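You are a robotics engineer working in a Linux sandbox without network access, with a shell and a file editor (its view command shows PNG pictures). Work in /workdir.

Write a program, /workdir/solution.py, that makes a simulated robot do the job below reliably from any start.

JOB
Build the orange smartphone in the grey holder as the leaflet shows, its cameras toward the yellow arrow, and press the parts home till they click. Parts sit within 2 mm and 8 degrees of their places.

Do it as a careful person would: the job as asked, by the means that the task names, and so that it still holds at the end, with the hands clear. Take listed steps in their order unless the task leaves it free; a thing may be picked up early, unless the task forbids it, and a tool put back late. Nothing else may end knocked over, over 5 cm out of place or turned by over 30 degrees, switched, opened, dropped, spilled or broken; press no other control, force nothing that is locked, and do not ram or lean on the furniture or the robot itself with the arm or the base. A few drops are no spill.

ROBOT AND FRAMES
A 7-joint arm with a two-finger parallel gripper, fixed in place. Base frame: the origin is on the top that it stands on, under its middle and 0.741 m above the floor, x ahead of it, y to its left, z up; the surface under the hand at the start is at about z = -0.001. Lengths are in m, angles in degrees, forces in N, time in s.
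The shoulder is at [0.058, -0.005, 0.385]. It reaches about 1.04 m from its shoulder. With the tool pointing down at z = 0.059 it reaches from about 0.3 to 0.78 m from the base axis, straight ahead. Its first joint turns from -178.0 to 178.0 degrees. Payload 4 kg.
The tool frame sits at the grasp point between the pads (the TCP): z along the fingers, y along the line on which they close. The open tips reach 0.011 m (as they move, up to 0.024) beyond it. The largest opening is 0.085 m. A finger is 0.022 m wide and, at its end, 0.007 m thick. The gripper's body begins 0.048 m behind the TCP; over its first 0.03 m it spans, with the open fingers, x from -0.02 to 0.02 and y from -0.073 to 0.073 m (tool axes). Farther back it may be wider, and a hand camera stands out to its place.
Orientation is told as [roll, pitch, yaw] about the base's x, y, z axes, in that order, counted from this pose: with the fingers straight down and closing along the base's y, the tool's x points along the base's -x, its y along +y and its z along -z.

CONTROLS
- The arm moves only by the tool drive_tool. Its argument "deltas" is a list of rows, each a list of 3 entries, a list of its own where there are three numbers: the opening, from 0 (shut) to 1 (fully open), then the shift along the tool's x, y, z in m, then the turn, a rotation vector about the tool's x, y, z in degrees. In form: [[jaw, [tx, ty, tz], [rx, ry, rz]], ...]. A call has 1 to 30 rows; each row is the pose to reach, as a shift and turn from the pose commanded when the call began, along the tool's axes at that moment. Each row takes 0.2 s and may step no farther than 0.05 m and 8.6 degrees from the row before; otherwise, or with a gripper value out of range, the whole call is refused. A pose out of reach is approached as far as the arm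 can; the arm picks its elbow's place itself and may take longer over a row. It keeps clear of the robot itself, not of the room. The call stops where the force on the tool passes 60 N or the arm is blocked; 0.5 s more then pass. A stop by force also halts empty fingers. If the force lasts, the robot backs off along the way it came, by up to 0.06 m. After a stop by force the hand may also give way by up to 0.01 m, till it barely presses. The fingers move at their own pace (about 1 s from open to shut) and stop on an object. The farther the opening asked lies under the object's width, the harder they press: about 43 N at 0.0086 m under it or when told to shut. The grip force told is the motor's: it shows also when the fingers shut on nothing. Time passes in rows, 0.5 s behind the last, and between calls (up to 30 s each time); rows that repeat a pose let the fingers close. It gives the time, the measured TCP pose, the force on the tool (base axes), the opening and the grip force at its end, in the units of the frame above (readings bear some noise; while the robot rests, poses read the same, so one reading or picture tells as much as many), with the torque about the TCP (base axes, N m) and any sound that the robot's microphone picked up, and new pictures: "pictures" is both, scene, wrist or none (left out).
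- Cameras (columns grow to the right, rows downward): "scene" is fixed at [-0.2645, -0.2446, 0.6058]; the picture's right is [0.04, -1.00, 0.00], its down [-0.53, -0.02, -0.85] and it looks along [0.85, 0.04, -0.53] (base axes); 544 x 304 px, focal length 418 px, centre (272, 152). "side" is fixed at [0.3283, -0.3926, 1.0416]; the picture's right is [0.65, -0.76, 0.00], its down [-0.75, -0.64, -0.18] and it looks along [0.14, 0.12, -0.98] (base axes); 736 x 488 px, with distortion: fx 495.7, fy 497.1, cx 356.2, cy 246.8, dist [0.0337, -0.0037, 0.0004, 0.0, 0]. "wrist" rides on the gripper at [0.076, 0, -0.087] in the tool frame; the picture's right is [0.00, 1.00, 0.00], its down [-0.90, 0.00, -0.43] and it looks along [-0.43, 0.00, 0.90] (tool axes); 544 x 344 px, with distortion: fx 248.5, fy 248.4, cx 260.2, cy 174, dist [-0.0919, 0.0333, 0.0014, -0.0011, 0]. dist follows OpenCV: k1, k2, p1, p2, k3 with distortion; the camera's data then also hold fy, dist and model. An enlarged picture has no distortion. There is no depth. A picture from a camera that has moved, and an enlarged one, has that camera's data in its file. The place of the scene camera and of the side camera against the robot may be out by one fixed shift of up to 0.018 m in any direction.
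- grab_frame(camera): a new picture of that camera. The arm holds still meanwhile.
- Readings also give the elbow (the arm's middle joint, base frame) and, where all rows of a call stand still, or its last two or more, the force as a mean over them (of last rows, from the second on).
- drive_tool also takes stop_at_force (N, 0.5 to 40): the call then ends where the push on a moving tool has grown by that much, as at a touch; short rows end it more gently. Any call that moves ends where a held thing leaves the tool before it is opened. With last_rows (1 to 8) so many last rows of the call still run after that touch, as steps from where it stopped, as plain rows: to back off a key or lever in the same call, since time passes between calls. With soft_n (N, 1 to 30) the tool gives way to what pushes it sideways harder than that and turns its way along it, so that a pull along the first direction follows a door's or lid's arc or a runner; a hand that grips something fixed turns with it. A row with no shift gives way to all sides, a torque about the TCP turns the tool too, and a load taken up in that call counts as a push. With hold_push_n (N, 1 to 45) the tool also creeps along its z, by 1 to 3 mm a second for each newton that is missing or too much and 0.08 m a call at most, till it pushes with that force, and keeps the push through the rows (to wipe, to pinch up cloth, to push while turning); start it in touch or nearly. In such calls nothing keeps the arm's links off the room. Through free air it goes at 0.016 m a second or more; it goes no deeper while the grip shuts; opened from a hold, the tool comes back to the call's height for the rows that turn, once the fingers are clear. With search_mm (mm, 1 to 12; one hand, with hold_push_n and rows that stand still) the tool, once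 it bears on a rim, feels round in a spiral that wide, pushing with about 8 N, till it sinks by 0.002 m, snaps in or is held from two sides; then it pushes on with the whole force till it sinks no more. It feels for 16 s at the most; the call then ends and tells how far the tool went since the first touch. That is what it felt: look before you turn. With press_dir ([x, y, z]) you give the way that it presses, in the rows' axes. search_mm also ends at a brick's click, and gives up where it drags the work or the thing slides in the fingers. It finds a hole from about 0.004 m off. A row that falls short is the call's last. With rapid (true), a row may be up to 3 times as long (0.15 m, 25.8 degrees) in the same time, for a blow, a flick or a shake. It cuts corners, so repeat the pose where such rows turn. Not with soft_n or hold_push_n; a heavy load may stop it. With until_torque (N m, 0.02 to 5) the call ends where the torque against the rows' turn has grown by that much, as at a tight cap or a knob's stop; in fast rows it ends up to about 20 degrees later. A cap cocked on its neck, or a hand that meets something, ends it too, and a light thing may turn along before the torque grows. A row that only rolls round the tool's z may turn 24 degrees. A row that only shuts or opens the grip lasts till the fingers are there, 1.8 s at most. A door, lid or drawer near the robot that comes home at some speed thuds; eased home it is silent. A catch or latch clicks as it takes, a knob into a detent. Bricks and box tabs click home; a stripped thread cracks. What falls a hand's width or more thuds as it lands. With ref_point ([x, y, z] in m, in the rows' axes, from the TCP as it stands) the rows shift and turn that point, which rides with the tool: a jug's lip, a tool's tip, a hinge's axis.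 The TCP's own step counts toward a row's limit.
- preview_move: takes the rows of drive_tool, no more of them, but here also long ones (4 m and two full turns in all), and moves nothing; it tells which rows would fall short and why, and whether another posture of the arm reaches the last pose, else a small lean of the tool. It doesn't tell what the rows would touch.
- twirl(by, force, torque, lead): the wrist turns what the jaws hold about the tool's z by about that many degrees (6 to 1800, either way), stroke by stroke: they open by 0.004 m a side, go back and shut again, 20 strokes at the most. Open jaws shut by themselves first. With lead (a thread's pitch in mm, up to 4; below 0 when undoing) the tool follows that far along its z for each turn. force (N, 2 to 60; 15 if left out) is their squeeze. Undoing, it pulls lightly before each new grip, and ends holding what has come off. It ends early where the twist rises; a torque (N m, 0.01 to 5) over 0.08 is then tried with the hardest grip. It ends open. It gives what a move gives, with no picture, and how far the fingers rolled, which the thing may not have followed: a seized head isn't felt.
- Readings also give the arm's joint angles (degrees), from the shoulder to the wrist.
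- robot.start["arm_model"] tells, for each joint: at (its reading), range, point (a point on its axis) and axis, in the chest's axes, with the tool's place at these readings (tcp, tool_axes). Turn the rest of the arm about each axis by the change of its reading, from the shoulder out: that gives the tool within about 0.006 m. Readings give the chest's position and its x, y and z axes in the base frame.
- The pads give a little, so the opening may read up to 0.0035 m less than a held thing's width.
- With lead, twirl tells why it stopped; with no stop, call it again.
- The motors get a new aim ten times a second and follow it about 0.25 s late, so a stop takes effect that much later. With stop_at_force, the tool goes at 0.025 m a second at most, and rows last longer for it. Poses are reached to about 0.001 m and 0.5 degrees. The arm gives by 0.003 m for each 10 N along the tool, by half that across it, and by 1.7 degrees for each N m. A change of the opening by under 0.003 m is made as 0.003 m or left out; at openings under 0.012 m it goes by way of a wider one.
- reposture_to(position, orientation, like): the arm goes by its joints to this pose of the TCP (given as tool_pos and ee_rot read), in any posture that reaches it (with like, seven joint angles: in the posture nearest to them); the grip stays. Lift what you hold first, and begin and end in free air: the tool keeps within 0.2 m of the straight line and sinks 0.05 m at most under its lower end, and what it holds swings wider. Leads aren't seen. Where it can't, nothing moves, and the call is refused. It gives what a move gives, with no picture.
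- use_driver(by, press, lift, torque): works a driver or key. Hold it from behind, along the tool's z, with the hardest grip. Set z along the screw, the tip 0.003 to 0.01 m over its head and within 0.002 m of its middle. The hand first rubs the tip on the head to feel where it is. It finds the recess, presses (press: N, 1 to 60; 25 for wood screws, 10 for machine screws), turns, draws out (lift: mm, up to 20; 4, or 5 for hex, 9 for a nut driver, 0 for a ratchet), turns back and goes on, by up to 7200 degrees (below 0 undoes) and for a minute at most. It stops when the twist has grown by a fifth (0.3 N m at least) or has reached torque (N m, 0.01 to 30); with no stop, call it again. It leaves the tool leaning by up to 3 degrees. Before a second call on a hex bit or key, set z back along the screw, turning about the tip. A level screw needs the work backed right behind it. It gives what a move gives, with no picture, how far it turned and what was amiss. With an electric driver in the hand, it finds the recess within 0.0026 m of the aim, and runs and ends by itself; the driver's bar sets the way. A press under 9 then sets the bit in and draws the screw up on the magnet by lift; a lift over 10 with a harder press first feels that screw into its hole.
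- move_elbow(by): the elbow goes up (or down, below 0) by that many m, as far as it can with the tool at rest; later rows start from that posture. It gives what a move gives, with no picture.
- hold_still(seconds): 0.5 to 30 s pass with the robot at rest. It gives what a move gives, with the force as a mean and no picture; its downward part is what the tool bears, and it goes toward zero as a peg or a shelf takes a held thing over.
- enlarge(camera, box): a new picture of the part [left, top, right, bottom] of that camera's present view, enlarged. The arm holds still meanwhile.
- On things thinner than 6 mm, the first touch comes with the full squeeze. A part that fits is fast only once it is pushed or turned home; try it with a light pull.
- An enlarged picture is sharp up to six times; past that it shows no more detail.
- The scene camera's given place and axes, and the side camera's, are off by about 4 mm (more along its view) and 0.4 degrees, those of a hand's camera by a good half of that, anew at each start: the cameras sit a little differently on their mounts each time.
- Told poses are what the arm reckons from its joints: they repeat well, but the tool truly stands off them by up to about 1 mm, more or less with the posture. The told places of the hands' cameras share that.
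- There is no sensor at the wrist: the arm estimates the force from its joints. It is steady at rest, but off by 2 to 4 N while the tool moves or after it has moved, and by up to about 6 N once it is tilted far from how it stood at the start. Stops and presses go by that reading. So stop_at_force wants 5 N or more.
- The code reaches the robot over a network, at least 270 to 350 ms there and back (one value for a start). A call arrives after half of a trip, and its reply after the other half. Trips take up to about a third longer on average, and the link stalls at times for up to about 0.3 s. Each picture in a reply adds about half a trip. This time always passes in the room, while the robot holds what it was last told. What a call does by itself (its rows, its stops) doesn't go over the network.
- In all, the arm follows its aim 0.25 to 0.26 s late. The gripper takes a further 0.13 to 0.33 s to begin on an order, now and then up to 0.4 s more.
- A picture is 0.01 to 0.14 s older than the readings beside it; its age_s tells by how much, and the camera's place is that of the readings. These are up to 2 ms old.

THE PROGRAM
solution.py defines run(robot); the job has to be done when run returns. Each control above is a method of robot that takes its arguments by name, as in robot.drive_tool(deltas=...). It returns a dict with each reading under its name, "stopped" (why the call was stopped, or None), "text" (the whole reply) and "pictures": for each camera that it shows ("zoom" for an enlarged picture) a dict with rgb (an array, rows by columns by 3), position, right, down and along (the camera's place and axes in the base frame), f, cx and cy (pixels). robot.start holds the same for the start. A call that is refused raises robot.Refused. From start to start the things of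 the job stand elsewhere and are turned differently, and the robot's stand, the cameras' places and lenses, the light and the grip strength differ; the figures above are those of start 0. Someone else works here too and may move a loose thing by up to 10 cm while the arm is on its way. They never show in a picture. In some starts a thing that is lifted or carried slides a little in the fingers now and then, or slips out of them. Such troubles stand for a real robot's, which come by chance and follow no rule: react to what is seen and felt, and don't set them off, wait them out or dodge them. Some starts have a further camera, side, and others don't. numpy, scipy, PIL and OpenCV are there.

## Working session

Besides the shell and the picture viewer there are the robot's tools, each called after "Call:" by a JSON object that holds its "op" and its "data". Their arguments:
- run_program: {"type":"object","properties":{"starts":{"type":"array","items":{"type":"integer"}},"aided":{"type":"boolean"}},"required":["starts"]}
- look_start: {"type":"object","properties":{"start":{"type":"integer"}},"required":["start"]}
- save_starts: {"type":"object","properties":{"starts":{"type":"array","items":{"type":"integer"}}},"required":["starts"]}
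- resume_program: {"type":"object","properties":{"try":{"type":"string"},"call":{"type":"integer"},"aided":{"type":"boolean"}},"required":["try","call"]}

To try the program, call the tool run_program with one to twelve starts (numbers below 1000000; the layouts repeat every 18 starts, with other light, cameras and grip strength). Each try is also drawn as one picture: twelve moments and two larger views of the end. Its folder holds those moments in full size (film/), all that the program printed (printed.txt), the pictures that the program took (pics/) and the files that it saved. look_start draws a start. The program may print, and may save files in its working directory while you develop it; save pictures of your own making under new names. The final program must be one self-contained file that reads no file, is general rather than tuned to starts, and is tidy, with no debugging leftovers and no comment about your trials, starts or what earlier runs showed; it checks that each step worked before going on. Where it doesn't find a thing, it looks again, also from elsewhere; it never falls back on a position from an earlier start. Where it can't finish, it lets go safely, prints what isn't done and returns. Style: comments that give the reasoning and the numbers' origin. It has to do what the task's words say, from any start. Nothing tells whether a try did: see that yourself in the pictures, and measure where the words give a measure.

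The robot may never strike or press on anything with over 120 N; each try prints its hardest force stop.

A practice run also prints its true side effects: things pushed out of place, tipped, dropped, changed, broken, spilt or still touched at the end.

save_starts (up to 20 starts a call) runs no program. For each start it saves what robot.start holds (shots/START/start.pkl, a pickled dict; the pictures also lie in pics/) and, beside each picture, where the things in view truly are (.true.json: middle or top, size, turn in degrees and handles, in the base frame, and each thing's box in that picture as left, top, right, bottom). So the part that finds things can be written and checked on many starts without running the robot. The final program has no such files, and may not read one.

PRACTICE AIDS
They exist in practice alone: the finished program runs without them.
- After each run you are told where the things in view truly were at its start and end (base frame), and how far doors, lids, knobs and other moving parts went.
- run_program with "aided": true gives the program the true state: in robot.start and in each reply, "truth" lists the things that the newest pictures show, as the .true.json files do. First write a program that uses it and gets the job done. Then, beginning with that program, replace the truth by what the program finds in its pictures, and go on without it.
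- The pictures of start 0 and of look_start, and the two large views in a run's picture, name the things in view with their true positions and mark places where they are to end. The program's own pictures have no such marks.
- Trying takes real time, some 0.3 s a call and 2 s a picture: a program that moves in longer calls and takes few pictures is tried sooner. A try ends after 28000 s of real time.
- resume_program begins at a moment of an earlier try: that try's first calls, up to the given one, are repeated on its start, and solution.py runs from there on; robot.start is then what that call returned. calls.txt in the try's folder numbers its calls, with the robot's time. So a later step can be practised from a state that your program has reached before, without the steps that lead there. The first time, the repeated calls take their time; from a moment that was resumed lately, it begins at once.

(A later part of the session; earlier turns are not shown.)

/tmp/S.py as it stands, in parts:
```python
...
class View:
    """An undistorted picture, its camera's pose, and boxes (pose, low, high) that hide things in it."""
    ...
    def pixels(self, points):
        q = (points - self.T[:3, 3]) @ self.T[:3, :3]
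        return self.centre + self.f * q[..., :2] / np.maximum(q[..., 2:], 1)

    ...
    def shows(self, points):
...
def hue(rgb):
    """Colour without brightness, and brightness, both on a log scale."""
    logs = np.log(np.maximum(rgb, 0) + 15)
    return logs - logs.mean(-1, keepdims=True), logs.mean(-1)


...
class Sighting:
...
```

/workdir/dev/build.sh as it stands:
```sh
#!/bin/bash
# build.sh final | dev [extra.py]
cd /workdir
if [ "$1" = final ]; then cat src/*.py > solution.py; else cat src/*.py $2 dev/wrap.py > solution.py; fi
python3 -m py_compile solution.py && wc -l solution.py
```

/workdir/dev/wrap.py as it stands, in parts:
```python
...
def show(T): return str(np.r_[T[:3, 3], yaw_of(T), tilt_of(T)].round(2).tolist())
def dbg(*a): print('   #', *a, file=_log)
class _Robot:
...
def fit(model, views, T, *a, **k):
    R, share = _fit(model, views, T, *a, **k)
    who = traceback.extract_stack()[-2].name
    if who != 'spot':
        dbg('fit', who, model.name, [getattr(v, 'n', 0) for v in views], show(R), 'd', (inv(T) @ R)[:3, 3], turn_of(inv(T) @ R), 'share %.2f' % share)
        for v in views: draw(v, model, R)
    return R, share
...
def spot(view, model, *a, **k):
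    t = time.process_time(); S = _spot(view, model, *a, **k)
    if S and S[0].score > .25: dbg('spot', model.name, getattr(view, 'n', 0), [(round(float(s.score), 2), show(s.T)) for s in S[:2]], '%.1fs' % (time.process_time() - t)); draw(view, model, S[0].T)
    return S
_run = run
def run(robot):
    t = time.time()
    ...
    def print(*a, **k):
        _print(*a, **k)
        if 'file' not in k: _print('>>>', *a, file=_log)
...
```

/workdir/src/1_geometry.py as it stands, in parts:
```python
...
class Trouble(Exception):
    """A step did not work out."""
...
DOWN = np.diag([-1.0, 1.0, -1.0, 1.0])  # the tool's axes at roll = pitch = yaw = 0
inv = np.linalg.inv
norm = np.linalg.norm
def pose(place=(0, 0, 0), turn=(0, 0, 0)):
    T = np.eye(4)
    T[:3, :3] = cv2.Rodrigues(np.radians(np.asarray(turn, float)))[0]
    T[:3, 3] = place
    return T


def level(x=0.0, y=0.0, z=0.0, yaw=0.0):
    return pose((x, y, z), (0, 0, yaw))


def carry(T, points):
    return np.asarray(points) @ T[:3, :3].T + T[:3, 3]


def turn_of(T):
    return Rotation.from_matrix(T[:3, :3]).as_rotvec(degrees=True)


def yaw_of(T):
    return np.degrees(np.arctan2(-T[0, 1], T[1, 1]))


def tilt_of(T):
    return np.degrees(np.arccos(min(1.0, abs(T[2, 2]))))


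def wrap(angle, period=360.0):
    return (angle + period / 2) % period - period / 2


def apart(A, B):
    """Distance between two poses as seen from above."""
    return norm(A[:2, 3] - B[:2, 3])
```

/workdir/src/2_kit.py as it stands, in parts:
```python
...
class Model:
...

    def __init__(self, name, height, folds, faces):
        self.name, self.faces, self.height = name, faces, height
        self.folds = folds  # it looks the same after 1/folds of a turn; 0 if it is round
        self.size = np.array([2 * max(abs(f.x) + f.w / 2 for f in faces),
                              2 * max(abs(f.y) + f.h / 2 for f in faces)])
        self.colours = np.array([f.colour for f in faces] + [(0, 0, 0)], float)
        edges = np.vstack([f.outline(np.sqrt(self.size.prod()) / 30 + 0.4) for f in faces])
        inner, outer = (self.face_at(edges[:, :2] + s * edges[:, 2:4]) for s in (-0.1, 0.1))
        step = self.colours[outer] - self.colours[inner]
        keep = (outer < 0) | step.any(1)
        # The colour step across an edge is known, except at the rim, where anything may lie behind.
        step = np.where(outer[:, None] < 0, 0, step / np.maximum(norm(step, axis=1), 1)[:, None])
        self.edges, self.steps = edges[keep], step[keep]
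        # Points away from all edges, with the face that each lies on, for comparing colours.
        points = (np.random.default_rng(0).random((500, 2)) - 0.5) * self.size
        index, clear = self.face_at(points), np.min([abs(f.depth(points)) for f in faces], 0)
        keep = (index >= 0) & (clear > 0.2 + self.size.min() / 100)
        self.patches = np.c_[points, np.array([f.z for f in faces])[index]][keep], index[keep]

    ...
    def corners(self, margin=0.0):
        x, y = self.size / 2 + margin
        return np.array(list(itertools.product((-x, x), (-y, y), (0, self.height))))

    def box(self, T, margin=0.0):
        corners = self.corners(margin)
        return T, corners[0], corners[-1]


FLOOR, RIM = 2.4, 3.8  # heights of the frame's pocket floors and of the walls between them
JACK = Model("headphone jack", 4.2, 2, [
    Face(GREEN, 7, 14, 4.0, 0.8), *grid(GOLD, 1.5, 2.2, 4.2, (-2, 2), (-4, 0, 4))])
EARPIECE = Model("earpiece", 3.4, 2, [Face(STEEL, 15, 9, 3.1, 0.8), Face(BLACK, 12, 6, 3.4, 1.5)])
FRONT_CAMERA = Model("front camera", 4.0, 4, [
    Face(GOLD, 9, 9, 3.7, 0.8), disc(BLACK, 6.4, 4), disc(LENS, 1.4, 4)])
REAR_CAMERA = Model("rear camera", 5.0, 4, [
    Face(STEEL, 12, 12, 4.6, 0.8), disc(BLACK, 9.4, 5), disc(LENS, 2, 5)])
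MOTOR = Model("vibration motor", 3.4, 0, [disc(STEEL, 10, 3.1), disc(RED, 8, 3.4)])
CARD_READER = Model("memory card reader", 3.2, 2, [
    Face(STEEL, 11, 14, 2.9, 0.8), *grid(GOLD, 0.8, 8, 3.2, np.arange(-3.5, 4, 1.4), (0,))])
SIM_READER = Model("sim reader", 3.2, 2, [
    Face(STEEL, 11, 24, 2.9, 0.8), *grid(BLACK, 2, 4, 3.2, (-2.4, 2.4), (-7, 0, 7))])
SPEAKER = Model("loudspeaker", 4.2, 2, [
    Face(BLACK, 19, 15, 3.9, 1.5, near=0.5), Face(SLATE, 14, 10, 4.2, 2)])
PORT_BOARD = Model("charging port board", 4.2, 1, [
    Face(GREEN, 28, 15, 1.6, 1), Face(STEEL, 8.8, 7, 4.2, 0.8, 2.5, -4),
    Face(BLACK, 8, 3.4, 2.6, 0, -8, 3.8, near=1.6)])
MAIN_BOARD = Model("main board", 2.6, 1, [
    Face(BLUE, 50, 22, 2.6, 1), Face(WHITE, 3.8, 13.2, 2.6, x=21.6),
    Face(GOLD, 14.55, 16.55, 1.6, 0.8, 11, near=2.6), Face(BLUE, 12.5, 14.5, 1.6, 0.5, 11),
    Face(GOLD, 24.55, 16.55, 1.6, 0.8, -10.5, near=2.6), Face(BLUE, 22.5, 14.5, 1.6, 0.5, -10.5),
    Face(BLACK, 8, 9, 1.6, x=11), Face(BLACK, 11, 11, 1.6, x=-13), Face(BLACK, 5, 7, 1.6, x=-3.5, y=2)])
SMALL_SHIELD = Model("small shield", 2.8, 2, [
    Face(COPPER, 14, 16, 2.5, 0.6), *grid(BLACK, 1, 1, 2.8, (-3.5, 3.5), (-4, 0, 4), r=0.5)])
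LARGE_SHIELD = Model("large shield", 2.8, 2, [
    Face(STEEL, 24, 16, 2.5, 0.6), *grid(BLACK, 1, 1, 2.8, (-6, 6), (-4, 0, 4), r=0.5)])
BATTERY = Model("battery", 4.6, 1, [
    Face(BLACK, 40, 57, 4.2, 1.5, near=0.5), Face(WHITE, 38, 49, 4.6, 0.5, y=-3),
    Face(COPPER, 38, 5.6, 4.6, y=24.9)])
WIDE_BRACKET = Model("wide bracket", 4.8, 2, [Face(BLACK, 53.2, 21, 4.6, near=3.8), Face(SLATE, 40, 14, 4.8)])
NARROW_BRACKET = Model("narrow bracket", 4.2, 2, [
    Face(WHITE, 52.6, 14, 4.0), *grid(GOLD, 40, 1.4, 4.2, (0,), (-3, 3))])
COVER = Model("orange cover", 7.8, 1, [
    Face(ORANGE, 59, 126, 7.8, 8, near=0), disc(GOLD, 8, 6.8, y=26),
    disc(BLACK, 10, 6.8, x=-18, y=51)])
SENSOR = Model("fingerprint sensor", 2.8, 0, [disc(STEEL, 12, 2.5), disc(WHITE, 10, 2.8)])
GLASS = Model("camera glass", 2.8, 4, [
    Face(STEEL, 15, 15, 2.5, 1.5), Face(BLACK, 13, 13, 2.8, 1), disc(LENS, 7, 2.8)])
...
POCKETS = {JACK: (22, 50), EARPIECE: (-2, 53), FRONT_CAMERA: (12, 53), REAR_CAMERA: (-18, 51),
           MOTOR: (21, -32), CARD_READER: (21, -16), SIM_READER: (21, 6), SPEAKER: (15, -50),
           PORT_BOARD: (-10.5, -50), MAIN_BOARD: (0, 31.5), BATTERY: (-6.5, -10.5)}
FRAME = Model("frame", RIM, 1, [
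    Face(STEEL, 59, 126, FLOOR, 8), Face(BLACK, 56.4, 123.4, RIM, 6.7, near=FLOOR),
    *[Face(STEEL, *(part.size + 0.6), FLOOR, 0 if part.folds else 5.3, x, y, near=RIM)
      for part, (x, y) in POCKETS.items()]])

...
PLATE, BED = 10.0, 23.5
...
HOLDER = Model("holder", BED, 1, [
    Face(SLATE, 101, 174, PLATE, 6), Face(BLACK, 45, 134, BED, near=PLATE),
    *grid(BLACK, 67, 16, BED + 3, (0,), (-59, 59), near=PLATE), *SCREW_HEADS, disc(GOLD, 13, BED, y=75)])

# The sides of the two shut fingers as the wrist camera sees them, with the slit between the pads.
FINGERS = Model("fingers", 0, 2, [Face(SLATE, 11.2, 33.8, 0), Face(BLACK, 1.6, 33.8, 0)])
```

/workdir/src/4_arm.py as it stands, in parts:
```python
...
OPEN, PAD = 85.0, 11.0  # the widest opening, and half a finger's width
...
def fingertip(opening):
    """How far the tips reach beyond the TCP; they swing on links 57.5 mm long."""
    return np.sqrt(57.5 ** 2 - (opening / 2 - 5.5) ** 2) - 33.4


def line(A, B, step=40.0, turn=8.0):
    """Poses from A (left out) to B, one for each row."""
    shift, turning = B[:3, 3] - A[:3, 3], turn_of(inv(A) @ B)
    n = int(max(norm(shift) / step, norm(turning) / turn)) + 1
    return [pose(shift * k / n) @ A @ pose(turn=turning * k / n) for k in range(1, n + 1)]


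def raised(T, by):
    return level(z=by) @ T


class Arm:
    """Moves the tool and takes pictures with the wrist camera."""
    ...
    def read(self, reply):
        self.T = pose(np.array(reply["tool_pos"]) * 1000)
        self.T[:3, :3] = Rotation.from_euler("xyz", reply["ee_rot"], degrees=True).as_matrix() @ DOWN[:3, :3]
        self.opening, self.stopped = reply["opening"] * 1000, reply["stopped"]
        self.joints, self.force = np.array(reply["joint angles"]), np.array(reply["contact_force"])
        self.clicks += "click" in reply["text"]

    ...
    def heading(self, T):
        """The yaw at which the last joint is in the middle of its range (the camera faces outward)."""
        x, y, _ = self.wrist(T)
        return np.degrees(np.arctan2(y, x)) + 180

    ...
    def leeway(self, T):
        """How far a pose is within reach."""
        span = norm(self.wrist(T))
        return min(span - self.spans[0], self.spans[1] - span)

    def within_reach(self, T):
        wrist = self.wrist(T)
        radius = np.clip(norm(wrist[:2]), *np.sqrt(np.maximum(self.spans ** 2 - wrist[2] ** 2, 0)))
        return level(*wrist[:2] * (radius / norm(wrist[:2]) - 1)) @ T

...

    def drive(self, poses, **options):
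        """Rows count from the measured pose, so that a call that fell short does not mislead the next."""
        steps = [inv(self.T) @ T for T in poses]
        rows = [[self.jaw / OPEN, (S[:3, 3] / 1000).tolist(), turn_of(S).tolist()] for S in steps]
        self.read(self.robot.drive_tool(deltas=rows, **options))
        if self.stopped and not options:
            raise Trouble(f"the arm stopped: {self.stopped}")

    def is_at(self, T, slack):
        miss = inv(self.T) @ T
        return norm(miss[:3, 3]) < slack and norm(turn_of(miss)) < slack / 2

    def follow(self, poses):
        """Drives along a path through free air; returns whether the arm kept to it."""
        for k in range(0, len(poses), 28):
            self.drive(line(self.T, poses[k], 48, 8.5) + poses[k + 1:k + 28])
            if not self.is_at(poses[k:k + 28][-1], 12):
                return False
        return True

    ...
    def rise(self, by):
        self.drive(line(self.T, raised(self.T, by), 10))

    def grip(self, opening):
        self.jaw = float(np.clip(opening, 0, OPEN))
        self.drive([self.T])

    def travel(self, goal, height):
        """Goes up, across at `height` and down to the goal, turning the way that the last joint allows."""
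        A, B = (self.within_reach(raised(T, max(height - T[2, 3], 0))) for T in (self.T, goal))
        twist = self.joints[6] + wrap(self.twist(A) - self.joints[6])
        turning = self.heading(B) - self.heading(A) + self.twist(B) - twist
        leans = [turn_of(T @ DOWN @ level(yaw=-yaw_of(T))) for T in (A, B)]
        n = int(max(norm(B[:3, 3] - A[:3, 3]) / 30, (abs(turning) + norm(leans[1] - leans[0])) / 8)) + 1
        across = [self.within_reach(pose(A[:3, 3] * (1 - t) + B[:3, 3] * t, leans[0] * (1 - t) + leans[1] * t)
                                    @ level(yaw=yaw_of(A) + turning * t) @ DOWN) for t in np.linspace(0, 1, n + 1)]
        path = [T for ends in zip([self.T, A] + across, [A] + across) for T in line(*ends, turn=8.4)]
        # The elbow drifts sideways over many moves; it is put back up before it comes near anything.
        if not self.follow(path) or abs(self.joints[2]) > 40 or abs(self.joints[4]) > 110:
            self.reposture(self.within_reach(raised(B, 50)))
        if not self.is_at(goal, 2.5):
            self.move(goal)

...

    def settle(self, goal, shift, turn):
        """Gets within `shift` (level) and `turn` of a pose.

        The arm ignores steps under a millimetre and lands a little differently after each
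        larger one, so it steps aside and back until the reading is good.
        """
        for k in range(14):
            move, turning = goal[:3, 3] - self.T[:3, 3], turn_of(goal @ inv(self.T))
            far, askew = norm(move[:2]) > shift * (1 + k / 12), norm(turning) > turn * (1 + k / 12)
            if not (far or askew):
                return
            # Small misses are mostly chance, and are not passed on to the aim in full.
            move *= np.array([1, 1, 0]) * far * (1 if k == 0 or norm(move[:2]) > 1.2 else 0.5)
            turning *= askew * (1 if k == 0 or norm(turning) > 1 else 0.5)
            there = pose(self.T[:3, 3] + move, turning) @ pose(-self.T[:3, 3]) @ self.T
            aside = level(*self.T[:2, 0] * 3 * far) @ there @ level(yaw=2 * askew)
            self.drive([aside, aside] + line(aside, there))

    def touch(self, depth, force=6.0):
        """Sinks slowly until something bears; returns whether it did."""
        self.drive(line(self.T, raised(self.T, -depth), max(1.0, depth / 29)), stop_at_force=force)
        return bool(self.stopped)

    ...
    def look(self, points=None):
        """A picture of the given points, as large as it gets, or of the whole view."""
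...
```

```bash
cd /workdir && python3 - <<'P'
import re
s=open('src/4_arm.py').read()
s=s.replace('''        self.clicks += "click" in reply["text"]''','''        self.clicks += any(sound in str(reply.get("heard")) for sound in ("snap", "click"))''')
s=s.replace('''    """How far the tips reach beyond the TCP; they swing on links 57.5 mm long."""
    return np.sqrt(57.5 ** 2 - (opening / 2 - 5.5) ** 2) - 33.4
''','''    """How far the tips reach beyond the TCP; they swing on links 57.5 mm long, and give when pressed together."""
    return np.sqrt(57.5 ** 2 - (opening / 2 - 5.5) ** 2) - 33.4 - 0.3 * (opening < 1)
''')
s=s.replace('''        """Rows count from the measured pose, so that a call that fell short does not mislead the next."""
        steps = [inv(self.T) @ T for T in poses]
''','''        """Rows count from the measured pose, so that a call that fell short does not mislead the next.

        The arm lags behind its aim, so the last pose is held for `rest` more rows before it is read.
        """
        steps = [inv(self.T) @ T for T in poses + poses[-1:] * rest]
''').replace("def drive(self, poses, **options):","def drive(self, poses, rest=3, **options):")
s=s.replace('''        for k in range(0, len(poses), 28):
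            self.drive(line(self.T, poses[k], 48, 8.5) + poses[k + 1:k + 28])
            if not self.is_at(poses[k:k + 28][-1], 12):''','''        for k in range(0, len(poses), 25):
            self.drive(line(self.T, poses[k], 48, 8.5) + poses[k + 1:k + 25])
            if not self.is_at(poses[k:k + 25][-1], 12):''')
s=s.replace("        self.drive([self.T])\n","        self.drive([self.T], rest=0)\n")
s=s.replace('''        leans = [turn_of(T @ DOWN @ level(yaw=-yaw_of(T))) for T in (A, B)]''','''        leans = [turn_of(level(yaw=-yaw_of(T)) @ T @ DOWN) for T in (A, B)]''')
s=s.replace('''        across = [self.within_reach(pose(A[:3, 3] * (1 - t) + B[:3, 3] * t, leans[0] * (1 - t) + leans[1] * t)
                                    @ level(yaw=yaw_of(A) + turning * t) @ DOWN) for t in np.linspace(0, 1, n + 1)]''','''        across = [self.within_reach(level(*A[:3, 3] * (1 - t) + B[:3, 3] * t, yaw_of(A) + turning * t)
                                    @ pose(turn=leans[0] * (1 - t) + leans[1] * t) @ DOWN)
                  for t in np.linspace(0, 1, n + 1)]''')
a=s.index("    def settle("); b=s.index("    def touch(")
s=s[:a]+'''    def settle(self, goal, points, slack, entry=(0, 0, 3)):
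        """Brings points that ride with the tool within `slack` (level) and 0.3 mm (upright) of their goal.

        The arm ignores steps under a millimetre and lands some 0.2 mm differently after each
        larger one, so it backs out along `entry`, steps aside and returns until the reading is good.
        """
        for k in range(15):
            here, ease = carry(self.T, points), 1 + k / 10
            misses = carry(goal, points) - here
            move, middle = misses.mean(0), here.mean(0)
            askew = abs(misses - move).max() > 1.3 * slack * ease or norm(turn_of(goal @ inv(self.T))) > 1.2
            if not askew and norm(move[:2]) < slack * ease and abs(move[2]) < 0.3 * ease:
                return
            # Small misses are mostly chance, and are not passed on to the aim in full.
            move *= np.where(abs(move) > 1, 1, 0.6 if k else 1)
            there = pose(middle + move, askew * 0.8 * turn_of(goal @ inv(self.T))) @ pose(-middle) @ self.T
            outside = pose(entry) @ there
            aside = level(1.1, 1.1, 1.5) @ outside @ level(yaw=1.2 * askew)
            self.drive(line(pose(entry) @ self.T, aside) + [aside, outside, outside, there], rest=4)

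'''+s[b:]
s=s.replace("max(1.0, depth / 29)), stop_at_force=force)","max(1.0, depth / 29)), rest=0, stop_at_force=force)")
open('src/4_arm.py','w').write(s)

s=open('src/2_kit.py').read()
s=s.replace("def __init__(self, name, height, folds, faces):","def __init__(self, name, height, folds, faces, rim=True):")
s=s.replace("keep = (outer < 0) | step.any(1)","keep = np.where(outer < 0, rim, step.any(1))")
s=s.replace("      for part, (x, y) in POCKETS.items()]])","      for part, (x, y) in POCKETS.items()]], rim=False)  # its shiny rim shows several edges")
s=s.replace('''

# The sides of the two shut fingers''','''HOLDER_BOXES = [((-50.5, -87, 0), (50.5, 87, PLATE + 1)), ((-22.5, -67, 0), (22.5, 87, BED))] + [
    ((x - 5.5, y - 8, 0), (x + 5.5, y + 8, BED + 3.9)) for x in (-28, 28) for y in (-59, 59)]

# The sides of the two shut fingers''')
s=s.rstrip()+'''


@dataclass(eq=False)
class Step:
    """A part, what it goes onto, and its seat there."""
    part: Model
    base: Model
    seat: np.ndarray
    proud: float = 0.0  # how far a catch holds it above its seat until it is pressed; 0 if it drops in
    mouth: float = RIM - FLOOR  # the height above the seat from which walls guide it
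    entry: tuple = (0, 0, 4.5)  # where it comes in from


def pocket(part, proud=0.0, **more):
    return Step(part, FRAME, level(*POCKETS[part], FLOOR), proud, **more)


# The leaflet's steps 2 to 12, one to a line. Within a line, the order leaves room for the fingers.
STEPS = [
    Step(FRAME, HOLDER, level(z=BED), mouth=6.0),
    pocket(JACK), pocket(EARPIECE),
    pocket(FRONT_CAMERA, 1.4), pocket(REAR_CAMERA, 1.4),
    pocket(MOTOR), pocket(CARD_READER), pocket(SIM_READER),
    pocket(SPEAKER), pocket(PORT_BOARD, 1.4),
    pocket(MAIN_BOARD, 1.4, entry=(0, -1.4, 0)),  # from above it would catch the jack, 0.5 mm away
    Step(LARGE_SHIELD, MAIN_BOARD, level(-10.5, 0, 1.8), 1.2), Step(SMALL_SHIELD, MAIN_BOARD, level(11, 0, 1.8), 1.2),
    pocket(BATTERY, 1.4),
    Step(WIDE_BRACKET, FRAME, level(0, 31.5, RIM), 1.2), Step(NARROW_BRACKET, FRAME, level(0, -50, RIM), 1.2),
    Step(COVER, FRAME, level(z=FLOOR), 1.4, mouth=7.0),
    Step(SENSOR, COVER, level(0, 26, 6.8), 1.0), Step(GLASS, COVER, level(-18, 51, 6.8), 1.0)]


'''
open('src/2_kit.py','w').write(s)
P
cat > src/5_bench.py <<'P'
# ----------------------------------------------------------------- the bench

MAT, STAND = 3.0, 8.0  # a mat's thickness, and the height of the stands that carry the parts on it
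SURVEY = 310.0  # the TCP's height for looking round, above the leaflets
CARRY = 75.0  # the TCP's height above the table on the way, clear of the finished phone
TILE = 130.0  # so much of the table shows the smallest part well enough in one picture
FLAT = (2, 2, 0.01, 0.1, 0.1, 5)  # how far off the pose of a level thing at a known height may be
# Points on the outside of the hand and its camera, in the tool's axes.
HULL = np.array([(105, 0, -95), (80, 25, -85), (80, -25, -85), (-40, 0, -90), (45, 0, -150), (-45, 0, -150)]
                + [(0, side * y, z) for side in (1, -1) for y, z in ((45, -20), (70, -55), (45, -150))])


class Bench:
    """Finds things, and keeps track of where they are and where there is room."""

    def __init__(self, robot, arm):
        self.robot, self.arm = robot, arm
        self.at = {}  # the latest pose of each thing that has been seen
        self.missed = []  # (thing, pose) where a closer look did not find it
        self.overviews = []  # (wide view, where it shows bare table, where it shows table or mat)
        self.table = 0.0

    def find_holder(self):
        """The fixed cameras suggest where the holder is and the hand's camera confirms it."""
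        def suggestions():
            for camera in sorted(set(self.robot.start["pictures"]) - {"wrist"}):
                view = View(self.robot.grab_frame(camera=camera)["pictures"][camera])
                yield from (s.T for s in spot(view, HOLDER, level(450, 0, self.table), 850)[:2] if s.score > 0.3)
            for bearing, distance in itertools.product((0, -40, 40, -80, 80), (400, 650)):
                yield level(yaw=bearing) @ level(distance, 0, self.table)

        for guess in suggestions():
            self.oversee(guess[:3, 3])
            for sighting in spot(self.overviews[-1][0], HOLDER, guess, 250, spread=(5, 5, 10, 0.1, 0.1, 5)):
                if sighting.score > 0.5:
                    self.at[HOLDER], self.table = flattened(sighting.T), sighting.T[2, 3]
                    return
        raise Trouble("the holder is not in sight")

    def oversee(self, point):
        """Takes a wide view from high above a point, or from as near to that as the arm gets."""
        arm = self.arm
        out = point[:2] - arm.shoulder[:2]
        place = arm.shoulder[:2] + out * np.clip(norm(out), 300, 670) / norm(out)
        arm.jaw = 0
        arm.travel(arm.upright(*place, SURVEY, np.copysign(90, arm.joints[6])), SURVEY)
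        view = arm.look()
        # The table is the commonest colour with little red in it; the mats have still less.
        tint = hue(cv2.blur(view.rgb, (3, 3)))[0]
        cool = tint[(tint[..., 0] < -0.1) & (tint[..., 1] > tint[..., 2] + 0.08)]
        table = np.median(cool, axis=0) if len(cool) else np.array([-0.3, 0.2, 0.1])
        bare = norm(tint - table, axis=2) < 0.11
        low = (bare | (tint[..., 0] < table[0])).astype(np.uint8)
        for operation, size in ((cv2.MORPH_OPEN, 5), (cv2.MORPH_CLOSE, 45)):  # specks, and parts lying there
            low = cv2.morphologyEx(low, operation, np.ones((size, size), np.uint8))
        self.overviews.append((view, cv2.medianBlur(bare.astype(np.uint8), 3), low))

    def survey(self, parts, near, enough):
        """Looks over the table round the holder, outward from `near`, until all parts score `enough`."""
        tiles = carry(self.at[HOLDER], [(x * TILE, y * TILE, 0) for x in range(-2, 4) for y in (-1, 0, 1)])
        tiles = [near] + [t for t in tiles if norm(t[:2] - near[:2]) > 30]
        best = {part: Sighting(0.3, None) for part in parts}
        square = np.array([(x, y, 0) for x in (-85, 85) for y in (-85, 85)])
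        while tiles and min(s.score for s in best.values()) < enough:
            # The hand stays where it is for as long as that gives a good view of some tile.
            offsets = abs(carry(inv(self.arm.T), tiles))
            handy = (offsets[:, 0] < 55) & (offsets[:, 1] < 210) & (self.arm.T[2, 3] > SURVEY - 10)
            k = np.argmin(norm(tiles - near, axis=1) - 1000 * handy)
            tile = tiles.pop(k)
            if not handy[k]:
                self.oversee(tile)
            guess = level(*tile[:2], self.table + 7, yaw_of(self.arm.T))
            view = self.arm.look(carry(guess, square))
            for part in [p for p in parts if best[p].score < enough]:
                for sighting in spot(view, part, guess, 110):
                    sighting.score *= view.shows(carry(sighting.T, part.patches[0])).mean()
                    sighting.score *= 0.7 ** sum(p is part and apart(T, sighting.T) < 12 for p, T in self.missed)
                    best[part] = max(best[part], sighting, key=lambda s: s.score)
        self.at.update({part: flattened(s.T) for part, s in best.items() if s.T is not None})

    def search(self, part):
        last = [T for p, T in self.missed if p is part] or [self.at[HOLDER]]
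        self.survey([part], last[-1][:3, 3], 0.75)
        if part not in self.at:
            raise Trouble(f"the {part.name} is not in sight")

    def lose(self, part, T):
        self.at.pop(part, None)
        self.missed.append((part, T))

    def examine(self, part):
        """Measures a loose part from close by, whatever it lies on; returns the view."""
        T = self.at[part]
        view = self.arm.look(carry(T, part.corners(14)))
        middle = view.pixels(T[:3, 3])
        heights = {round(z) for z in (T[2, 3], self.table + MAT / 2, self.table + MAT + STAND)}
        guesses = [pose(view.ground(middle, z) - T[:3, 3]) @ T for z in heights]
        sightings = [s for guess in guesses for s in spot(view, part, guess, 14, spread=(6, 6, 6, 8, 8, 5))[:1]]
        best = max(sightings, key=lambda s: s.score, default=Sighting(0, T))
        if best.score < 0.5:
            self.lose(part, T)
            raise Trouble(f"the {part.name} is not where it was")
        # The tilt of a small thing is uncertain: it counts only if it lifts a corner noticeably.
        T = best.T
        if np.ptp(carry(T, part.corners())[::2, 2]) < 1.5:
            T = flattened(fit(part, [view], flattened(T), (3, 3, 3, 0.1, 0.1, 3))[0])
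        self.at[part] = T if part.folds else T @ level(yaw=yaw_of(self.at[HOLDER]) - yaw_of(T))
        return view

    def boxes(self, but=()):
        return ([(self.at[HOLDER], np.array(low), np.array(high)) for low, high in HOLDER_BOXES if HOLDER not in but]
                + [thing.box(T, 0.3) for thing, T in self.at.items() if thing not in (HOLDER, *but)])

    def overlap(self, points, but):
        """How far points would have to rise to be clear of all things but one; -inf if none is under them."""
        depths = [-np.inf]
        for T, low, high in self.boxes([but]):
            if norm(T[:2, 3] - points[0, :2]) < 200:
                q = carry(inv(T), points)
                depths += list(high[2] - q[((q[:, :2] > low[:2]) & (q[:, :2] < high[:2])).all(1), 2])
        return max(depths)

    def seen_against(self, points, layer):
        """For each wide view, 1 where it shows a point against that layer, -1 against anything else, 0 if not at all."""
        votes = []
        for view, *layers in self.overviews:
            column, row = np.moveaxis(np.clip(view.pixels(points), 0, view.shape - 1).round().astype(int), -1, 0)
            votes.append(view.shows(points) * (2 * layers[layer][row, column].astype(int) - 1))
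        return np.array(votes)

    def doubts(self, T):
        """How many points of the hand would be where the camera has not seen through to the table."""
        return (self.seen_against(carry(T, HULL), 1).max(0) < 1).sum()

    def free_places(self, radius):
        """Places round the holder with that much bare table round them."""
        holder = self.at[HOLDER]
        places = carry(holder, [(x, y, 0) for x in range(-300, 401, 20) for y in range(-300, 141, 20)])
        around = np.array([(x, y, 0) for x in np.linspace(-1, 1, 11) for y in np.linspace(-1, 1, 11) if x * x + y * y <= 1])
        bare = (self.seen_against(places[:, None] + radius * around, 0).sum(0) > 0).all(1)
        for thing, T in self.at.items():
            bare &= (abs(carry(inv(T), places)[:, :2]) > thing.size / 2 + radius).any(1)
        return places[bare]


P
cat > src/6_job.py <<'P'
# ------------------------------------------------------------------- the job

PLAY = 2.5  # between a part and each open pad
BITE = 3.1  # with less of a part's side between them, the chamfered tips ride up over it
LEANS = sorted([*range(-20, 20, 4), *range(20, 61, 5)], key=abs)  # the camera is on the high side above 0


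class Grip:
    """A way to hold a part.

    The hand is turned by `yaw`, shifted along the pads and leant about the line on which they
    close. The tips' lowest corner is `foot` above the part's underside.
    """

    def __init__(self, width, yaw, shift, lean, foot, side=BITE):
        self.width, self.shift, self.lean, self.foot = width, shift, lean, foot
        slope, tip = np.sin(np.radians(abs(lean))), fingertip(width)
        # Leaning pads meet the part only near their low corner; that stretch is centred.
        middle = np.sign(lean) * max(PAD - (side - foot) / max(2 * slope, 1e-6), 0) * np.cos(np.radians(lean))
        self.T = level(yaw=yaw) @ pose((shift - middle, 0, foot + PAD * slope), (0, lean, 0)) @ DOWN @ level(z=-tip)
        # The fingers' outline as (distance from the pad, height above the tip), from gripping to open.
        play = PLAY * (width > 0)
        outline = [(0.5, 0.9), (1.4, 0), (2.6, 0), (3.8, 0)] + [
            (u + play, h) for u, h in ((3.8, 0), (5.4, 1.6), (7, 3.2), (10, 10), (17, 25))]
        self.points = carry(self.T, [(x, s * (width / 2 + u), tip - h) for u, h in outline for s in (1, -1)
                                     for x in np.linspace(-PAD - 0.8, PAD + 0.8, 12)])


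@dataclass
class Hold:
    """A part in the hand: its pose in the tool's axes, and its turn in its seat, or None if it can't go there so."""
    part: Model
    grip: Grip
    turn: np.ndarray
    T: np.ndarray = None


class Job:
    def __init__(self, robot):
        self.arm = Arm(robot)
        self.bench = Bench(robot, self.arm)
        self.at = self.bench.at
        self.hold, self.built = None, []

    def travel(self, goal):
        self.arm.travel(goal, self.bench.table + CARRY)

    def above(self, T):
        return raised(T, max(self.bench.table + CARRY - T[2, 3], 12))

    def reaches(self, T):
        return min(self.arm.leeway(T), self.arm.leeway(self.above(T))) > 4 and abs(self.arm.twist(T)) < 168

    def feel(self, T, doubt):
        """Touches down with the shut fingers on a surface within `doubt` of the tips' pose T; returns its height."""
        arm = self.arm
        arm.jaw = 0
        goal = raised(T @ DOWN, fingertip(0) + doubt + 2)
        self.travel(goal) if apart(arm.T, goal) > 70 or tilt_of(inv(arm.T) @ goal) > 3 or abs(
            yaw_of(inv(arm.T) @ goal)) > 10 else arm.move(goal)
        if not arm.touch(2 * doubt + 8):
            raise Trouble("there is nothing under the fingers")
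        return arm.T[2, 3] - fingertip(0)

    def prepare(self):
        """Finds the work, the true place of the hand's camera, and the holder's height."""
        arm, bench = self.arm, self.bench
        bench.find_holder()
        bench.survey([step.part for step in STEPS], self.at[HOLDER][:3, 3], 1.1)
        if FRAME not in self.at:
            bench.search(FRAME)
        # The shut fingers stand out against the frame, and show where the camera sits on the hand.
        self.travel(arm.within_reach(arm.upright(*self.at[FRAME][:2, 3], bench.table + CARRY)))
        sides = np.array([[0, 0, 1, PAD], [1, 0, 0, 0], [0, 1, 0, 3.6], [0, 0, 0, 1.0]])
        view = arm.look(carry(arm.T @ sides, FINGERS.corners(8)))
        view.boxes = []
        sightings = spot(view, FINGERS, arm.T @ sides, 8, 0, (4, 4, 4, 0.01, 0.01, 0.01))
        if not sightings:
            raise Trouble("the camera does not make out the fingers")
        arm.mount = pose(sides[:3, 3] - (inv(arm.T) @ sightings[0].T)[:3, 3]) @ arm.mount
        bench.table = self.feel(arm.upright(*carry(self.at[HOLDER], (0, 0, BED))) @ DOWN, 12) - BED
        self.at[HOLDER][2, 3] = bench.table
        arm.move(arm.within_reach(raised(arm.T, 110) @ level(-30)))
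        sightings = spot(arm.look(), HOLDER, self.at[HOLDER], 20, 10, FLAT)
        if not sightings or sightings[0].score < 0.4:
            raise Trouble("the holder is not where it seemed")
        self.at[HOLDER] = flattened(sightings[0].T)

    def plan(self, step):
        """The best way to take a part, or None if it is out of reach as it lies."""
        part, bench = step.part, self.bench
        T, seat = self.at[part], self.at[step.base] @ step.seat
        side, options = part.faces[0].z + 0.3, []
        for yaw, share, deep in itertools.product((0, 90, 180, 270), (0, -0.5, 0.5, -1, 1), (True, False)):
            length, width = part.size[::-1] if yaw % 180 else part.size
            shift = share * max(length / 2 - part.faces[0].r - PAD, PAD - length / 2, 5.5)
            foot = min(side - BITE, 0.3) if deep else side - BITE
            grips = (Grip(width, yaw, shift, lean, foot, side) for lean in LEANS)
            grip = next((g for g in grips if self.reaches(T @ g.T)), None)
            if grip is None or not deep and (grip.lean or foot < 0.5):
                continue
            cost = (0.3 * abs(share) + abs(shift) / 40 + abs(grip.lean) / 8 + 0.3 * (not deep)
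                    + 0.4 * bench.doubts(T @ grip.T) + 3 * np.clip(bench.overlap(carry(T, grip.points), part), 0, 9))
            options.append((cost + 8, Hold(part, grip, None)))
            for k in range(part.folds or 4):
                turn = level(yaw=360 * k / (part.folds or 4))
                there = raised(seat, max(step.proud, min(step.mouth, 1.4)) + 0.4) @ turn
                if self.reaches(there @ grip.T) and abs(grip.lean) <= 12:
                    drop = max(bench.overlap(carry(there, grip.points), part), 0)
                    swing = abs(self.arm.twist(there @ grip.T) - self.arm.twist(T @ grip.T))
                    options.append((cost + 1.5 * drop + 0.4 * bench.doubts(there @ grip.T) + swing / 600,
                                    Hold(part, grip, turn)))
        return min(options, key=lambda option: option[0])[1] if options else None

    def swing(self, part):
        """Draws the near end of a far part round, so that a leaning hand can take it by its sides."""
        arm, T = self.arm, flattened(self.at[part])
        if part.size[0] > part.size[1]:
            T = T @ level(yaw=90)
        width, length = sorted(part.size)
        across, along, _ = np.sign(carry(inv(T), arm.shoulder))
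        start = carry(T, (-across * (width / 2 + 16), along * (length / 2 - 0.12 * length), 0))
        poses = (level(*start, arm.heading(level(*start) @ DOWN)) @ Grip(0, 0, 0, lean, 8, 8).T for lean in LEANS)
        goal = next((P for P in poses if self.reaches(P)), None)
        if goal is None:
            raise Trouble(f"the {part.name} is out of reach")
        arm.jaw = 0
        self.travel(self.above(goal))
        before = self.at[part]
        self.bench.examine(part)
        if apart(before, self.at[part]) < 3:
            arm.move(goal)
            arm.touch(16)
            arm.rise(2.5)
            arm.drive(line(arm.T, level(*T[:2, 0] * across * (14 + 0.3 * length)) @ arm.T, 4))
            arm.move(self.above(arm.T))
            self.at[part] = self.at[part] @ pose(self.at[part][:3, :3].T @ T[:3, 0] * across * 0.12 * length)
            self.bench.examine(part)

    def pick(self, step):
        arm, bench, part = self.arm, self.bench, step.part
        if part not in self.at:
            bench.search(part)
        view = None
        for _ in range(8):
            hold = self.plan(step)
            if hold is None:
                self.swing(part)
                view = None
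                continue
            grip = hold.grip
            arm.jaw = grip.width + 2 * PLAY
            if view and arm.is_at(self.above(self.at[part] @ grip.T), 16):
                break
            arm.jaw = min(grip.width + 30, OPEN)  # out of the camera's way
            self.travel(self.above(self.at[part] @ grip.T))
            view = bench.examine(part)
        else:
            raise Trouble(f"there is no way to take the {part.name}")
        T = self.at[part]
        lift = bench.overlap(carry(T, grip.points), part)
        arm.move(raised(T @ grip.T, max(lift, 0) + part.height + 5))
        arm.move(raised(T @ grip.T, max(lift, 0) + 3))
        # The camera is vague about heights, so the open fingers feel for the ground beside the part.
        heights = [T[2, 3] + bench.overlap(carry(T, part.corners(0.5)[::2]), part)]
        if lift < -STAND - 2:
            if not arm.touch(STAND + 12):
                raise Trouble(f"there is no ground beside the {part.name}")
            ground = carry(arm.T, [(x, y * (arm.opening / 2 + 2.6), fingertip(arm.opening))
                                   for x in (-PAD, PAD) for y in (-1, 1)])[:, 2]
            ground = min(ground.mean(), ground.min() + 0.2)
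            heights = [ground, ground + STAND - 3.2 * (part is NARROW_BRACKET)]  # its legs hang over its stand
        height = min(heights, key=lambda z: abs(z - T[2, 3]))
        if tilt_of(T) < 0.5 and abs(height - T[2, 3]) < 2.5:
            guess = level(*view.ground(view.pixels(T[:3, 3]), height), yaw_of(T))
            T = self.at[part] = flattened(fit(part, [view], guess, FLAT)[0])
        else:
            hold.turn = None  # how it would sit in the hand is too uncertain: it is laid flat first
        points = carry(T, grip.points)
        lift = ground - points[:, 2].min() + 0.3 if len(heights) > 1 else bench.overlap(points, part) + 0.2
        arm.settle(raised(T @ grip.T, max(lift, 0)), carry(inv(grip.T), part.corners()), 0.5)
        hold.T, self.hold = inv(arm.T) @ T, hold
        arm.grip(grip.width + 1.5)
        arm.grip(grip.width - 3)
        if abs(arm.opening - grip.width + 0.3) > 1.3:
            raise Trouble(f"the fingers missed the {part.name}")
        del self.at[part]
        arm.drive([raised(arm.T, 2), raised(arm.T, 5)] + line(raised(arm.T, 5), self.above(arm.T), 10))
        self.check_hold(arm.look(carry(arm.T @ hold.T, part.corners(6))))

    def check_hold(self, view):
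        arm, hold = self.arm, self.hold
        sightings = spot(view, hold.part, arm.T @ hold.T, 5, 3, (2, 2, 0.01, 0.5, 0.5, 2))
        if not sightings or sightings[0].score < 0.45 or arm.opening < hold.grip.width - 2:
            raise Trouble(f"the {hold.part.name} does not sit in the fingers")
        hold.T = inv(arm.T) @ sightings[0].T

    def let_go(self):
        arm, hold = self.arm, self.hold
        self.at[hold.part], self.hold = arm.T @ hold.T, None
        arm.grip(hold.grip.width + 2 * PLAY - 1)
        arm.rise(hold.part.height + 8)

    def lay_aside(self):
        """Lays the held part flat on bare table, where an upright hand can take it from any side."""
        arm, bench, hold = self.arm, self.bench, self.hold
        options = []
        for x, y, _ in bench.free_places(norm(hold.part.size) / 2 + 10):
            upright = arm.upright(x, y, bench.table + 25)
            for twist in range(-135, 136, 45) if arm.leeway(upright) > 25 else ():
                T = level(x, y, bench.table, yaw_of(upright) + twist - yaw_of(hold.grip.T)) @ inv(hold.T)
                if self.reaches(T):
                    options.append((apart(T, arm.T) + 2 * abs(arm.twist(T) - arm.twist(arm.T)), T))
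        if not options:
            raise Trouble(f"there is no room to lay the {hold.part.name} down")
        options = sorted(options, key=lambda option: option[0])[:150]
        self.travel(raised(min(options, key=lambda option: option[0] + 40 * bench.doubts(option[1]))[1], 8))
        arm.touch(16)
        self.let_go()

    def locate(self, base, view):
        """Measures the thing that a part goes onto, and with it all that is built on it."""
        boxes = view.boxes
        view.boxes = boxes + [step.part.box(self.at[step.part], 0.6) for step in STEPS
                              if step.part in self.at and step.part is not base and step.base in (base, MAIN_BOARD)]
        T, share = fit(base, [view], self.at[base], (1, 1, 0.01, 0.05, 0.05, 1), 1.2)
        view.boxes = boxes
        if share < 0.3:
            raise Trouble(f"the {base.name} is not where it was")
        self.at[base] = flattened(T)
        for step in self.built:
            if step.part is not base:
                self.at[step.part] = self.at[step.base] @ step.seat if step.part is not FRAME else self.at[FRAME]

    def place(self, step):
        arm, hold, part = self.arm, self.hold, step.part

        def aim():
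            there = raised(self.at[step.base] @ step.seat, step.mouth + 0.45) @ hold.turn
            fingers = carry(there @ inv(hold.T) @ inv(hold.grip.T), hold.grip.points)
            return raised(there, max(self.bench.overlap(fingers, part) + 0.35, 0))

        hidden = part is COVER  # it hides the frame, which is therefore measured from beside it
        self.travel(arm.within_reach(raised(aim(), 7) @ inv(hold.T) @ level(0, 75 * hidden, -20 * hidden)))
        if hidden:
            view = arm.look(carry(self.at[step.base], step.base.corners(3)))
            view.boxes.append(part.box(arm.T @ hold.T, 1))
            self.locate(step.base, view)
            arm.move(raised(aim(), 7) @ inv(hold.T))
        for k in range(5):
            view = arm.look(carry(aim(), part.corners(14 if step.base is not HOLDER else 24)))
            self.check_hold(view)
            if not hidden:
                view.boxes.append(part.box(arm.T @ hold.T, 1))
                self.locate(step.base, view)
            miss = carry(aim(), part.corners()) - carry(arm.T @ hold.T, part.corners())
            if k and norm(miss.mean(0)[:2]) < 0.17 + 0.04 * k:
                break
            arm.settle(aim() @ inv(hold.T), carry(hold.T, part.corners()), 0.14, aim()[:3, :3] @ step.entry)
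        if step.mouth > 2:
            arm.touch(step.mouth + 5)
        self.let_go()

    def inspect(self, step, height):
        """Looks at a part from almost straight above; returns its pose against its seat."""
        arm, part = self.arm, step.part
        seat = self.at[step.base] @ step.seat
        arm.jaw = 0
        arm.move(arm.within_reach(self.above(level(*seat[:3, 3], yaw_of(arm.T)) @ DOWN @ level(-45))))
        view = arm.look(carry(seat, part.corners(14 if step.base is not HOLDER else 24)))
        sightings = spot(view, part, raised(seat, height), 10, 25, FLAT)
        if not sightings or sightings[0].score < 0.45:
            self.bench.lose(part, seat)
            raise Trouble(f"the {part.name} is not at its seat")
        self.at[part] = sightings[0].T
        if part is not COVER:
            self.locate(step.base, view)
        return inv(self.at[step.base] @ step.seat) @ self.at[part]

    def press(self, step):
        """Presses a part home with the shut fingers; returns whether it is home."""
        arm, part = self.arm, step.part
        seat = self.at[step.base] @ step.seat
        top = FLOOR if part is FRAME else part.height
        grips = [Grip(0, yaw, shift, 0, top) for yaw in (0, 90, 180, 270) for shift in (0, -3.5, 3.5, -7, 7)]
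        grip = min((g for g in grips if self.reaches(seat @ g.T)), key=lambda g: (
            5 * max(self.bench.overlap(carry(seat, g.points), part) + 0.5, 0) + abs(g.shift) / 20
            + abs(arm.twist(seat @ g.T) - arm.twist(arm.T)) / 200))
        goal, clicks = raised(seat @ grip.T @ DOWN, step.proud - fingertip(0)), arm.clicks
        proud = self.feel(goal, 3) - seat[2, 3] - top
        start = arm.T
        if part is FRAME and abs(proud) < 1:
            self.at[FRAME][2, 3] = seat[2, 3] + proud
        for _ in range(9):
            if arm.clicks > clicks or arm.force[2] > (44 if step.proud or proud > 0.6 else 12):
                break
            # The joints give so that the tips drift sideways as they press; each step takes that back.
            drift = start[:2, 3] - arm.T[:2, 3] + arm.force[:2] / 8
            arm.drive([level(*drift, -3) @ arm.T], rest=1)
        arm.rise(arm.force[2] / 1.75 + 8)
        return arm.clicks > clicks or proud < 0.6

    def fit_part(self, step):
        self.pick(step)
        if self.hold.turn is None:
            self.lay_aside()
            return False
        self.place(step)
        miss = self.inspect(step, step.proud)
        if norm(miss[:2, 3]) > 1.0 or not self.press(step):
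            return False
        z = self.at[step.part][2, 3]
        miss = self.inspect(step, 0)
        if step.part is FRAME:
            self.at[FRAME][2, 3] = z
        return norm(miss[:2, 3]) < 1.2

    def recover(self):
        arm, hold = self.arm, self.hold
        if hold and hold.part in self.at:
            self.hold = None
            arm.grip(hold.grip.width + 2 * PLAY)
        elif hold and arm.opening < arm.jaw + 1:
            self.hold = None
            self.bench.lose(hold.part, arm.T @ hold.T)
        arm.move(arm.within_reach(self.above(arm.T)))
        if self.hold:
            self.lay_aside()

    def build(self):
        for step in STEPS:
            for _ in range(6):
                try:
                    if self.fit_part(step):
                        self.built.append(step)
                        break
                except Trouble as trouble:
                    print(f"{trouble}; trying again")
                    self.recover()
            else:
                raise Trouble(f"the {step.part.name} does not go in")


def run(robot):
    job = Job(robot)
    job.prepare()
    job.build()
    job.arm.move(job.arm.within_reach(raised(job.arm.T, 120)))
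P
python3 - <<'P'
s=open('/workdir/src/1_geometry.py').read()
s=s.replace('''def wrap(angle''','''def flattened(T):
    return level(*T[:3, 3], yaw_of(T))


def wrap(angle''')
open('/workdir/src/1_geometry.py','w').write(s)
s=open('/workdir/dev/wrap.py').read()
s=s.replace("_run = run\n",'''def _wrap(cls, name, after):
    f = getattr(cls, name)
    def g(s, *a, **k):
        r = f(s, *a, **k); after(s, r, *a); return r
    setattr(cls, name, g)
_wrap(Job, 'plan', lambda s, h, step: dbg('RES plan', step.part.name, show(s.at[step.part]), h and ('w', h.grip.width, 'yaw', round(yaw_of(h.grip.T)), 'shift', h.grip.shift, 'lean', h.grip.lean, 'foot %.1f' % h.grip.foot, 'turn', None if h.turn is None else round(yaw_of(h.turn)), 'doubts', int(s.bench.doubts(s.at[step.part] @ h.grip.T)))))
_wrap(Job, 'inspect', lambda s, m, step, h: dbg('RES inspect', _N[0], step.part.name, show(m)))
_wrap(Job, 'feel', lambda s, z, T, d: dbg('RES feel', _N[0], 'z %.2f off %.2f' % (z, z - T[2, 3])))
_wrap(Job, 'check_hold', lambda s, r, v: dbg('RES hold', v.n, (s.hold.grip.T @ s.hold.T)[:3, 3], turn_of(s.hold.grip.T @ s.hold.T), 'o %.1f' % s.arm.opening))
_wrap(Bench, 'survey', lambda s, r, *a: dbg('RES survey', _N[0], 'missing', [x.part.name for x in STEPS if x.part not in s.at], 'cpu %.0f' % time.process_time()))
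MODELS = {m.name: m for m in [HOLDER] + [x.part for x in STEPS]}
_fp = Job.fit_part
def _fp2(s, step):
    os.makedirs('state', exist_ok=True)
    pickle.dump(dict(at={m.name: T for m, T in s.at.items()}, built=[STEPS.index(x) for x in s.built], table=s.bench.table, mount=s.arm.mount, jaw=s.arm.jaw, n=_N[0],
                     start=_START[0], over=[({k: x for k, x in v.__dict__.items() if k not in ('rgb', 'im')}, a, b) for v, a, b in s.bench.overviews]), open(f'state/{_N[0]}.pkl', 'wb'))
    dbg('RES ======', step.part.name, 'call', _N[0], 'real %.0f' % (time.time() - _T0))
    if os.path.exists('/workdir/STOP') or step.part.name == CFG.get('stop'): raise SystemExit('stop')
    return _fp(s, step)
Job.fit_part = _fp2
_START = [None]; _T0 = time.time()
import json
CFG = json.load(open('/workdir/dev/cfg.json'))
_prep = Job.prepare
def _prep2(s):
    if not _STATE: return _prep(s)
    d = _STATE[0]; s.arm.read(_STATE[1]); s.arm.mount, s.arm.jaw, s.bench.table = d['mount'], d['jaw'], d['table']
    s.at.update({MODELS[k]: T for k, T in d['at'].items()}); s.built = [STEPS[k] for k in d['built']]
    for vd, a, b in d['over']:
        v = View.__new__(View); v.__dict__ = vd; s.bench.overviews.append((v, a, b))
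Job.prepare = _prep2
_STATE = []
_run0 = run
def _run(robot):
    if 'arm_model' not in robot.start:
        d = pickle.load(open(CFG['state'], 'rb')); _STATE[:] = d, robot.start; robot.start = d['start']; _N[0] = d['n']
    _START[0] = robot.start
    if CFG.get('only'): STEPS[:] = [x for x in STEPS if any(k in x.part.name for k in CFG['only'])]
    _run0(robot)
''')
open('/workdir/dev/wrap.py','w').write(s)
s=open('/workdir/src/6_job.py').read()
s=s.replace("        for step in STEPS:\n            for _ in range(6):","        for step in [s for s in STEPS if s not in self.built]:\n            for _ in range(6):")
open('/workdir/src/6_job.py','w').write(s)
P
echo '{}' > dev/cfg.json; dev/build.sh dev
```

```text
1242 solution.py
```

Call:
{"op": "run_program", "data": {"starts": [7]}}

```text
start 7: the program ran to its end; ended at 1054 s after 395 calls; force stops 0; side effects: none; picture: runs/019_start7/film.png
truly, at the start (base frame, m): small phone frame middle [0.394, -0.125, 0.005], turned -54.0 degrees; phone earpiece middle [0.522, 0.006, 0.005], turned -54.0 degrees; headphone jack middle [0.468, 0.078, 0.005], turned -54.0 degrees; sim reader middle [0.395, -0.033, 0.004], turned -54.0 degrees; memory card reader middle [0.368, 0.004, 0.004], turned -54.0 degrees; vibration motor middle [0.351, -0.066, 0.005], turned -54.0 degrees; phone loudspeaker middle [0.596, -0.332, 0.005], turned -55.0 degrees; rear camera middle [0.549, -0.032, 0.005], turned -54.0 degrees; front camera middle [0.494, 0.043, 0.005], turned -54.0 degrees; small main board middle [0.49, -0.053, 0.004], turned -54.0 degrees; large shield middle [0.448, 0.004, 0.004], turned -54.0 degrees; small shield middle [0.419, 0.044, 0.004], turned -54.0 degrees; charging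 port board middle [0.288, -0.065, 0.005], turned -54.0 degrees; small phone battery middle [0.539, -0.38, 0.005], turned -55.0 degrees; wide board bracket middle [0.453, -0.272, -0.006], turned -25.0 degrees; narrow antenna bracket middle [0.732, -0.263, 0.002], turned -55.0 degrees
truly, at the end (base frame, m): small phone frame middle [0.591, -0.188, 0.018], turned -44.0 degrees; phone earpiece middle [0.626, -0.149, 0.02], turned -45.0 degrees; headphone jack middle [0.641, -0.168, 0.02], turned -44.0 degrees; sim reader middle [0.395, -0.033, 0.004], turned -54.0 degrees; memory card reader middle [0.368, 0.004, 0.004], turned -54.0 degrees; vibration motor middle [0.351, -0.066, 0.005], turned -54.0 degrees; phone loudspeaker middle [0.596, -0.332, 0.005], turned -55.0 degrees; rear camera middle [0.549, -0.032, 0.005], turned -54.0 degrees; front camera middle [0.507, 0.051, -0.002], turned -55.0 degrees; small main board middle [0.49, -0.053, 0.004], turned -54.0 degrees; large shield middle [0.448, 0.004, 0.004], turned -54.0 degrees; small shield middle [0.419, 0.044, 0.004], turned -54.0 degrees; charging port board middle [0.288, -0.065, 0.005], turned -54.0 degrees; small phone battery middle [0.539, -0.38, 0.005], turned -55.0 degrees; wide board bracket middle [0.453, -0.272, -0.006], turned -25.0 degrees; narrow antenna bracket middle [0.732, -0.263, 0.002], turned -55.0 degrees
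the fingers missed the front camera; trying again
the front camera is not where it was; trying again
the front camera is not where it was; trying again
the front camera is not where it was; trying again
the front camera is not where it was; trying again
the front camera is not in sight; trying again
Traceback (most recent call last):
  File "solution.py", line 1239, in run
    try: _run(_Robot(robot))
         ~~~~^^^^^^^^^^^^^^^
  File "solution.py", line 1231, in _run
    _run0(robot)
    ~~~~~^^^^^^^
  File "solution.py", line 1138, in run
    job.build()
    ~~~~~~~~~^^
  File "solution.py", line 1132, in build
    raise Trouble(f"the {step.part.name} does not go in")
<run_path>.Trouble: the front camera does not go in

calls 395 real 1078 cpu 430
```

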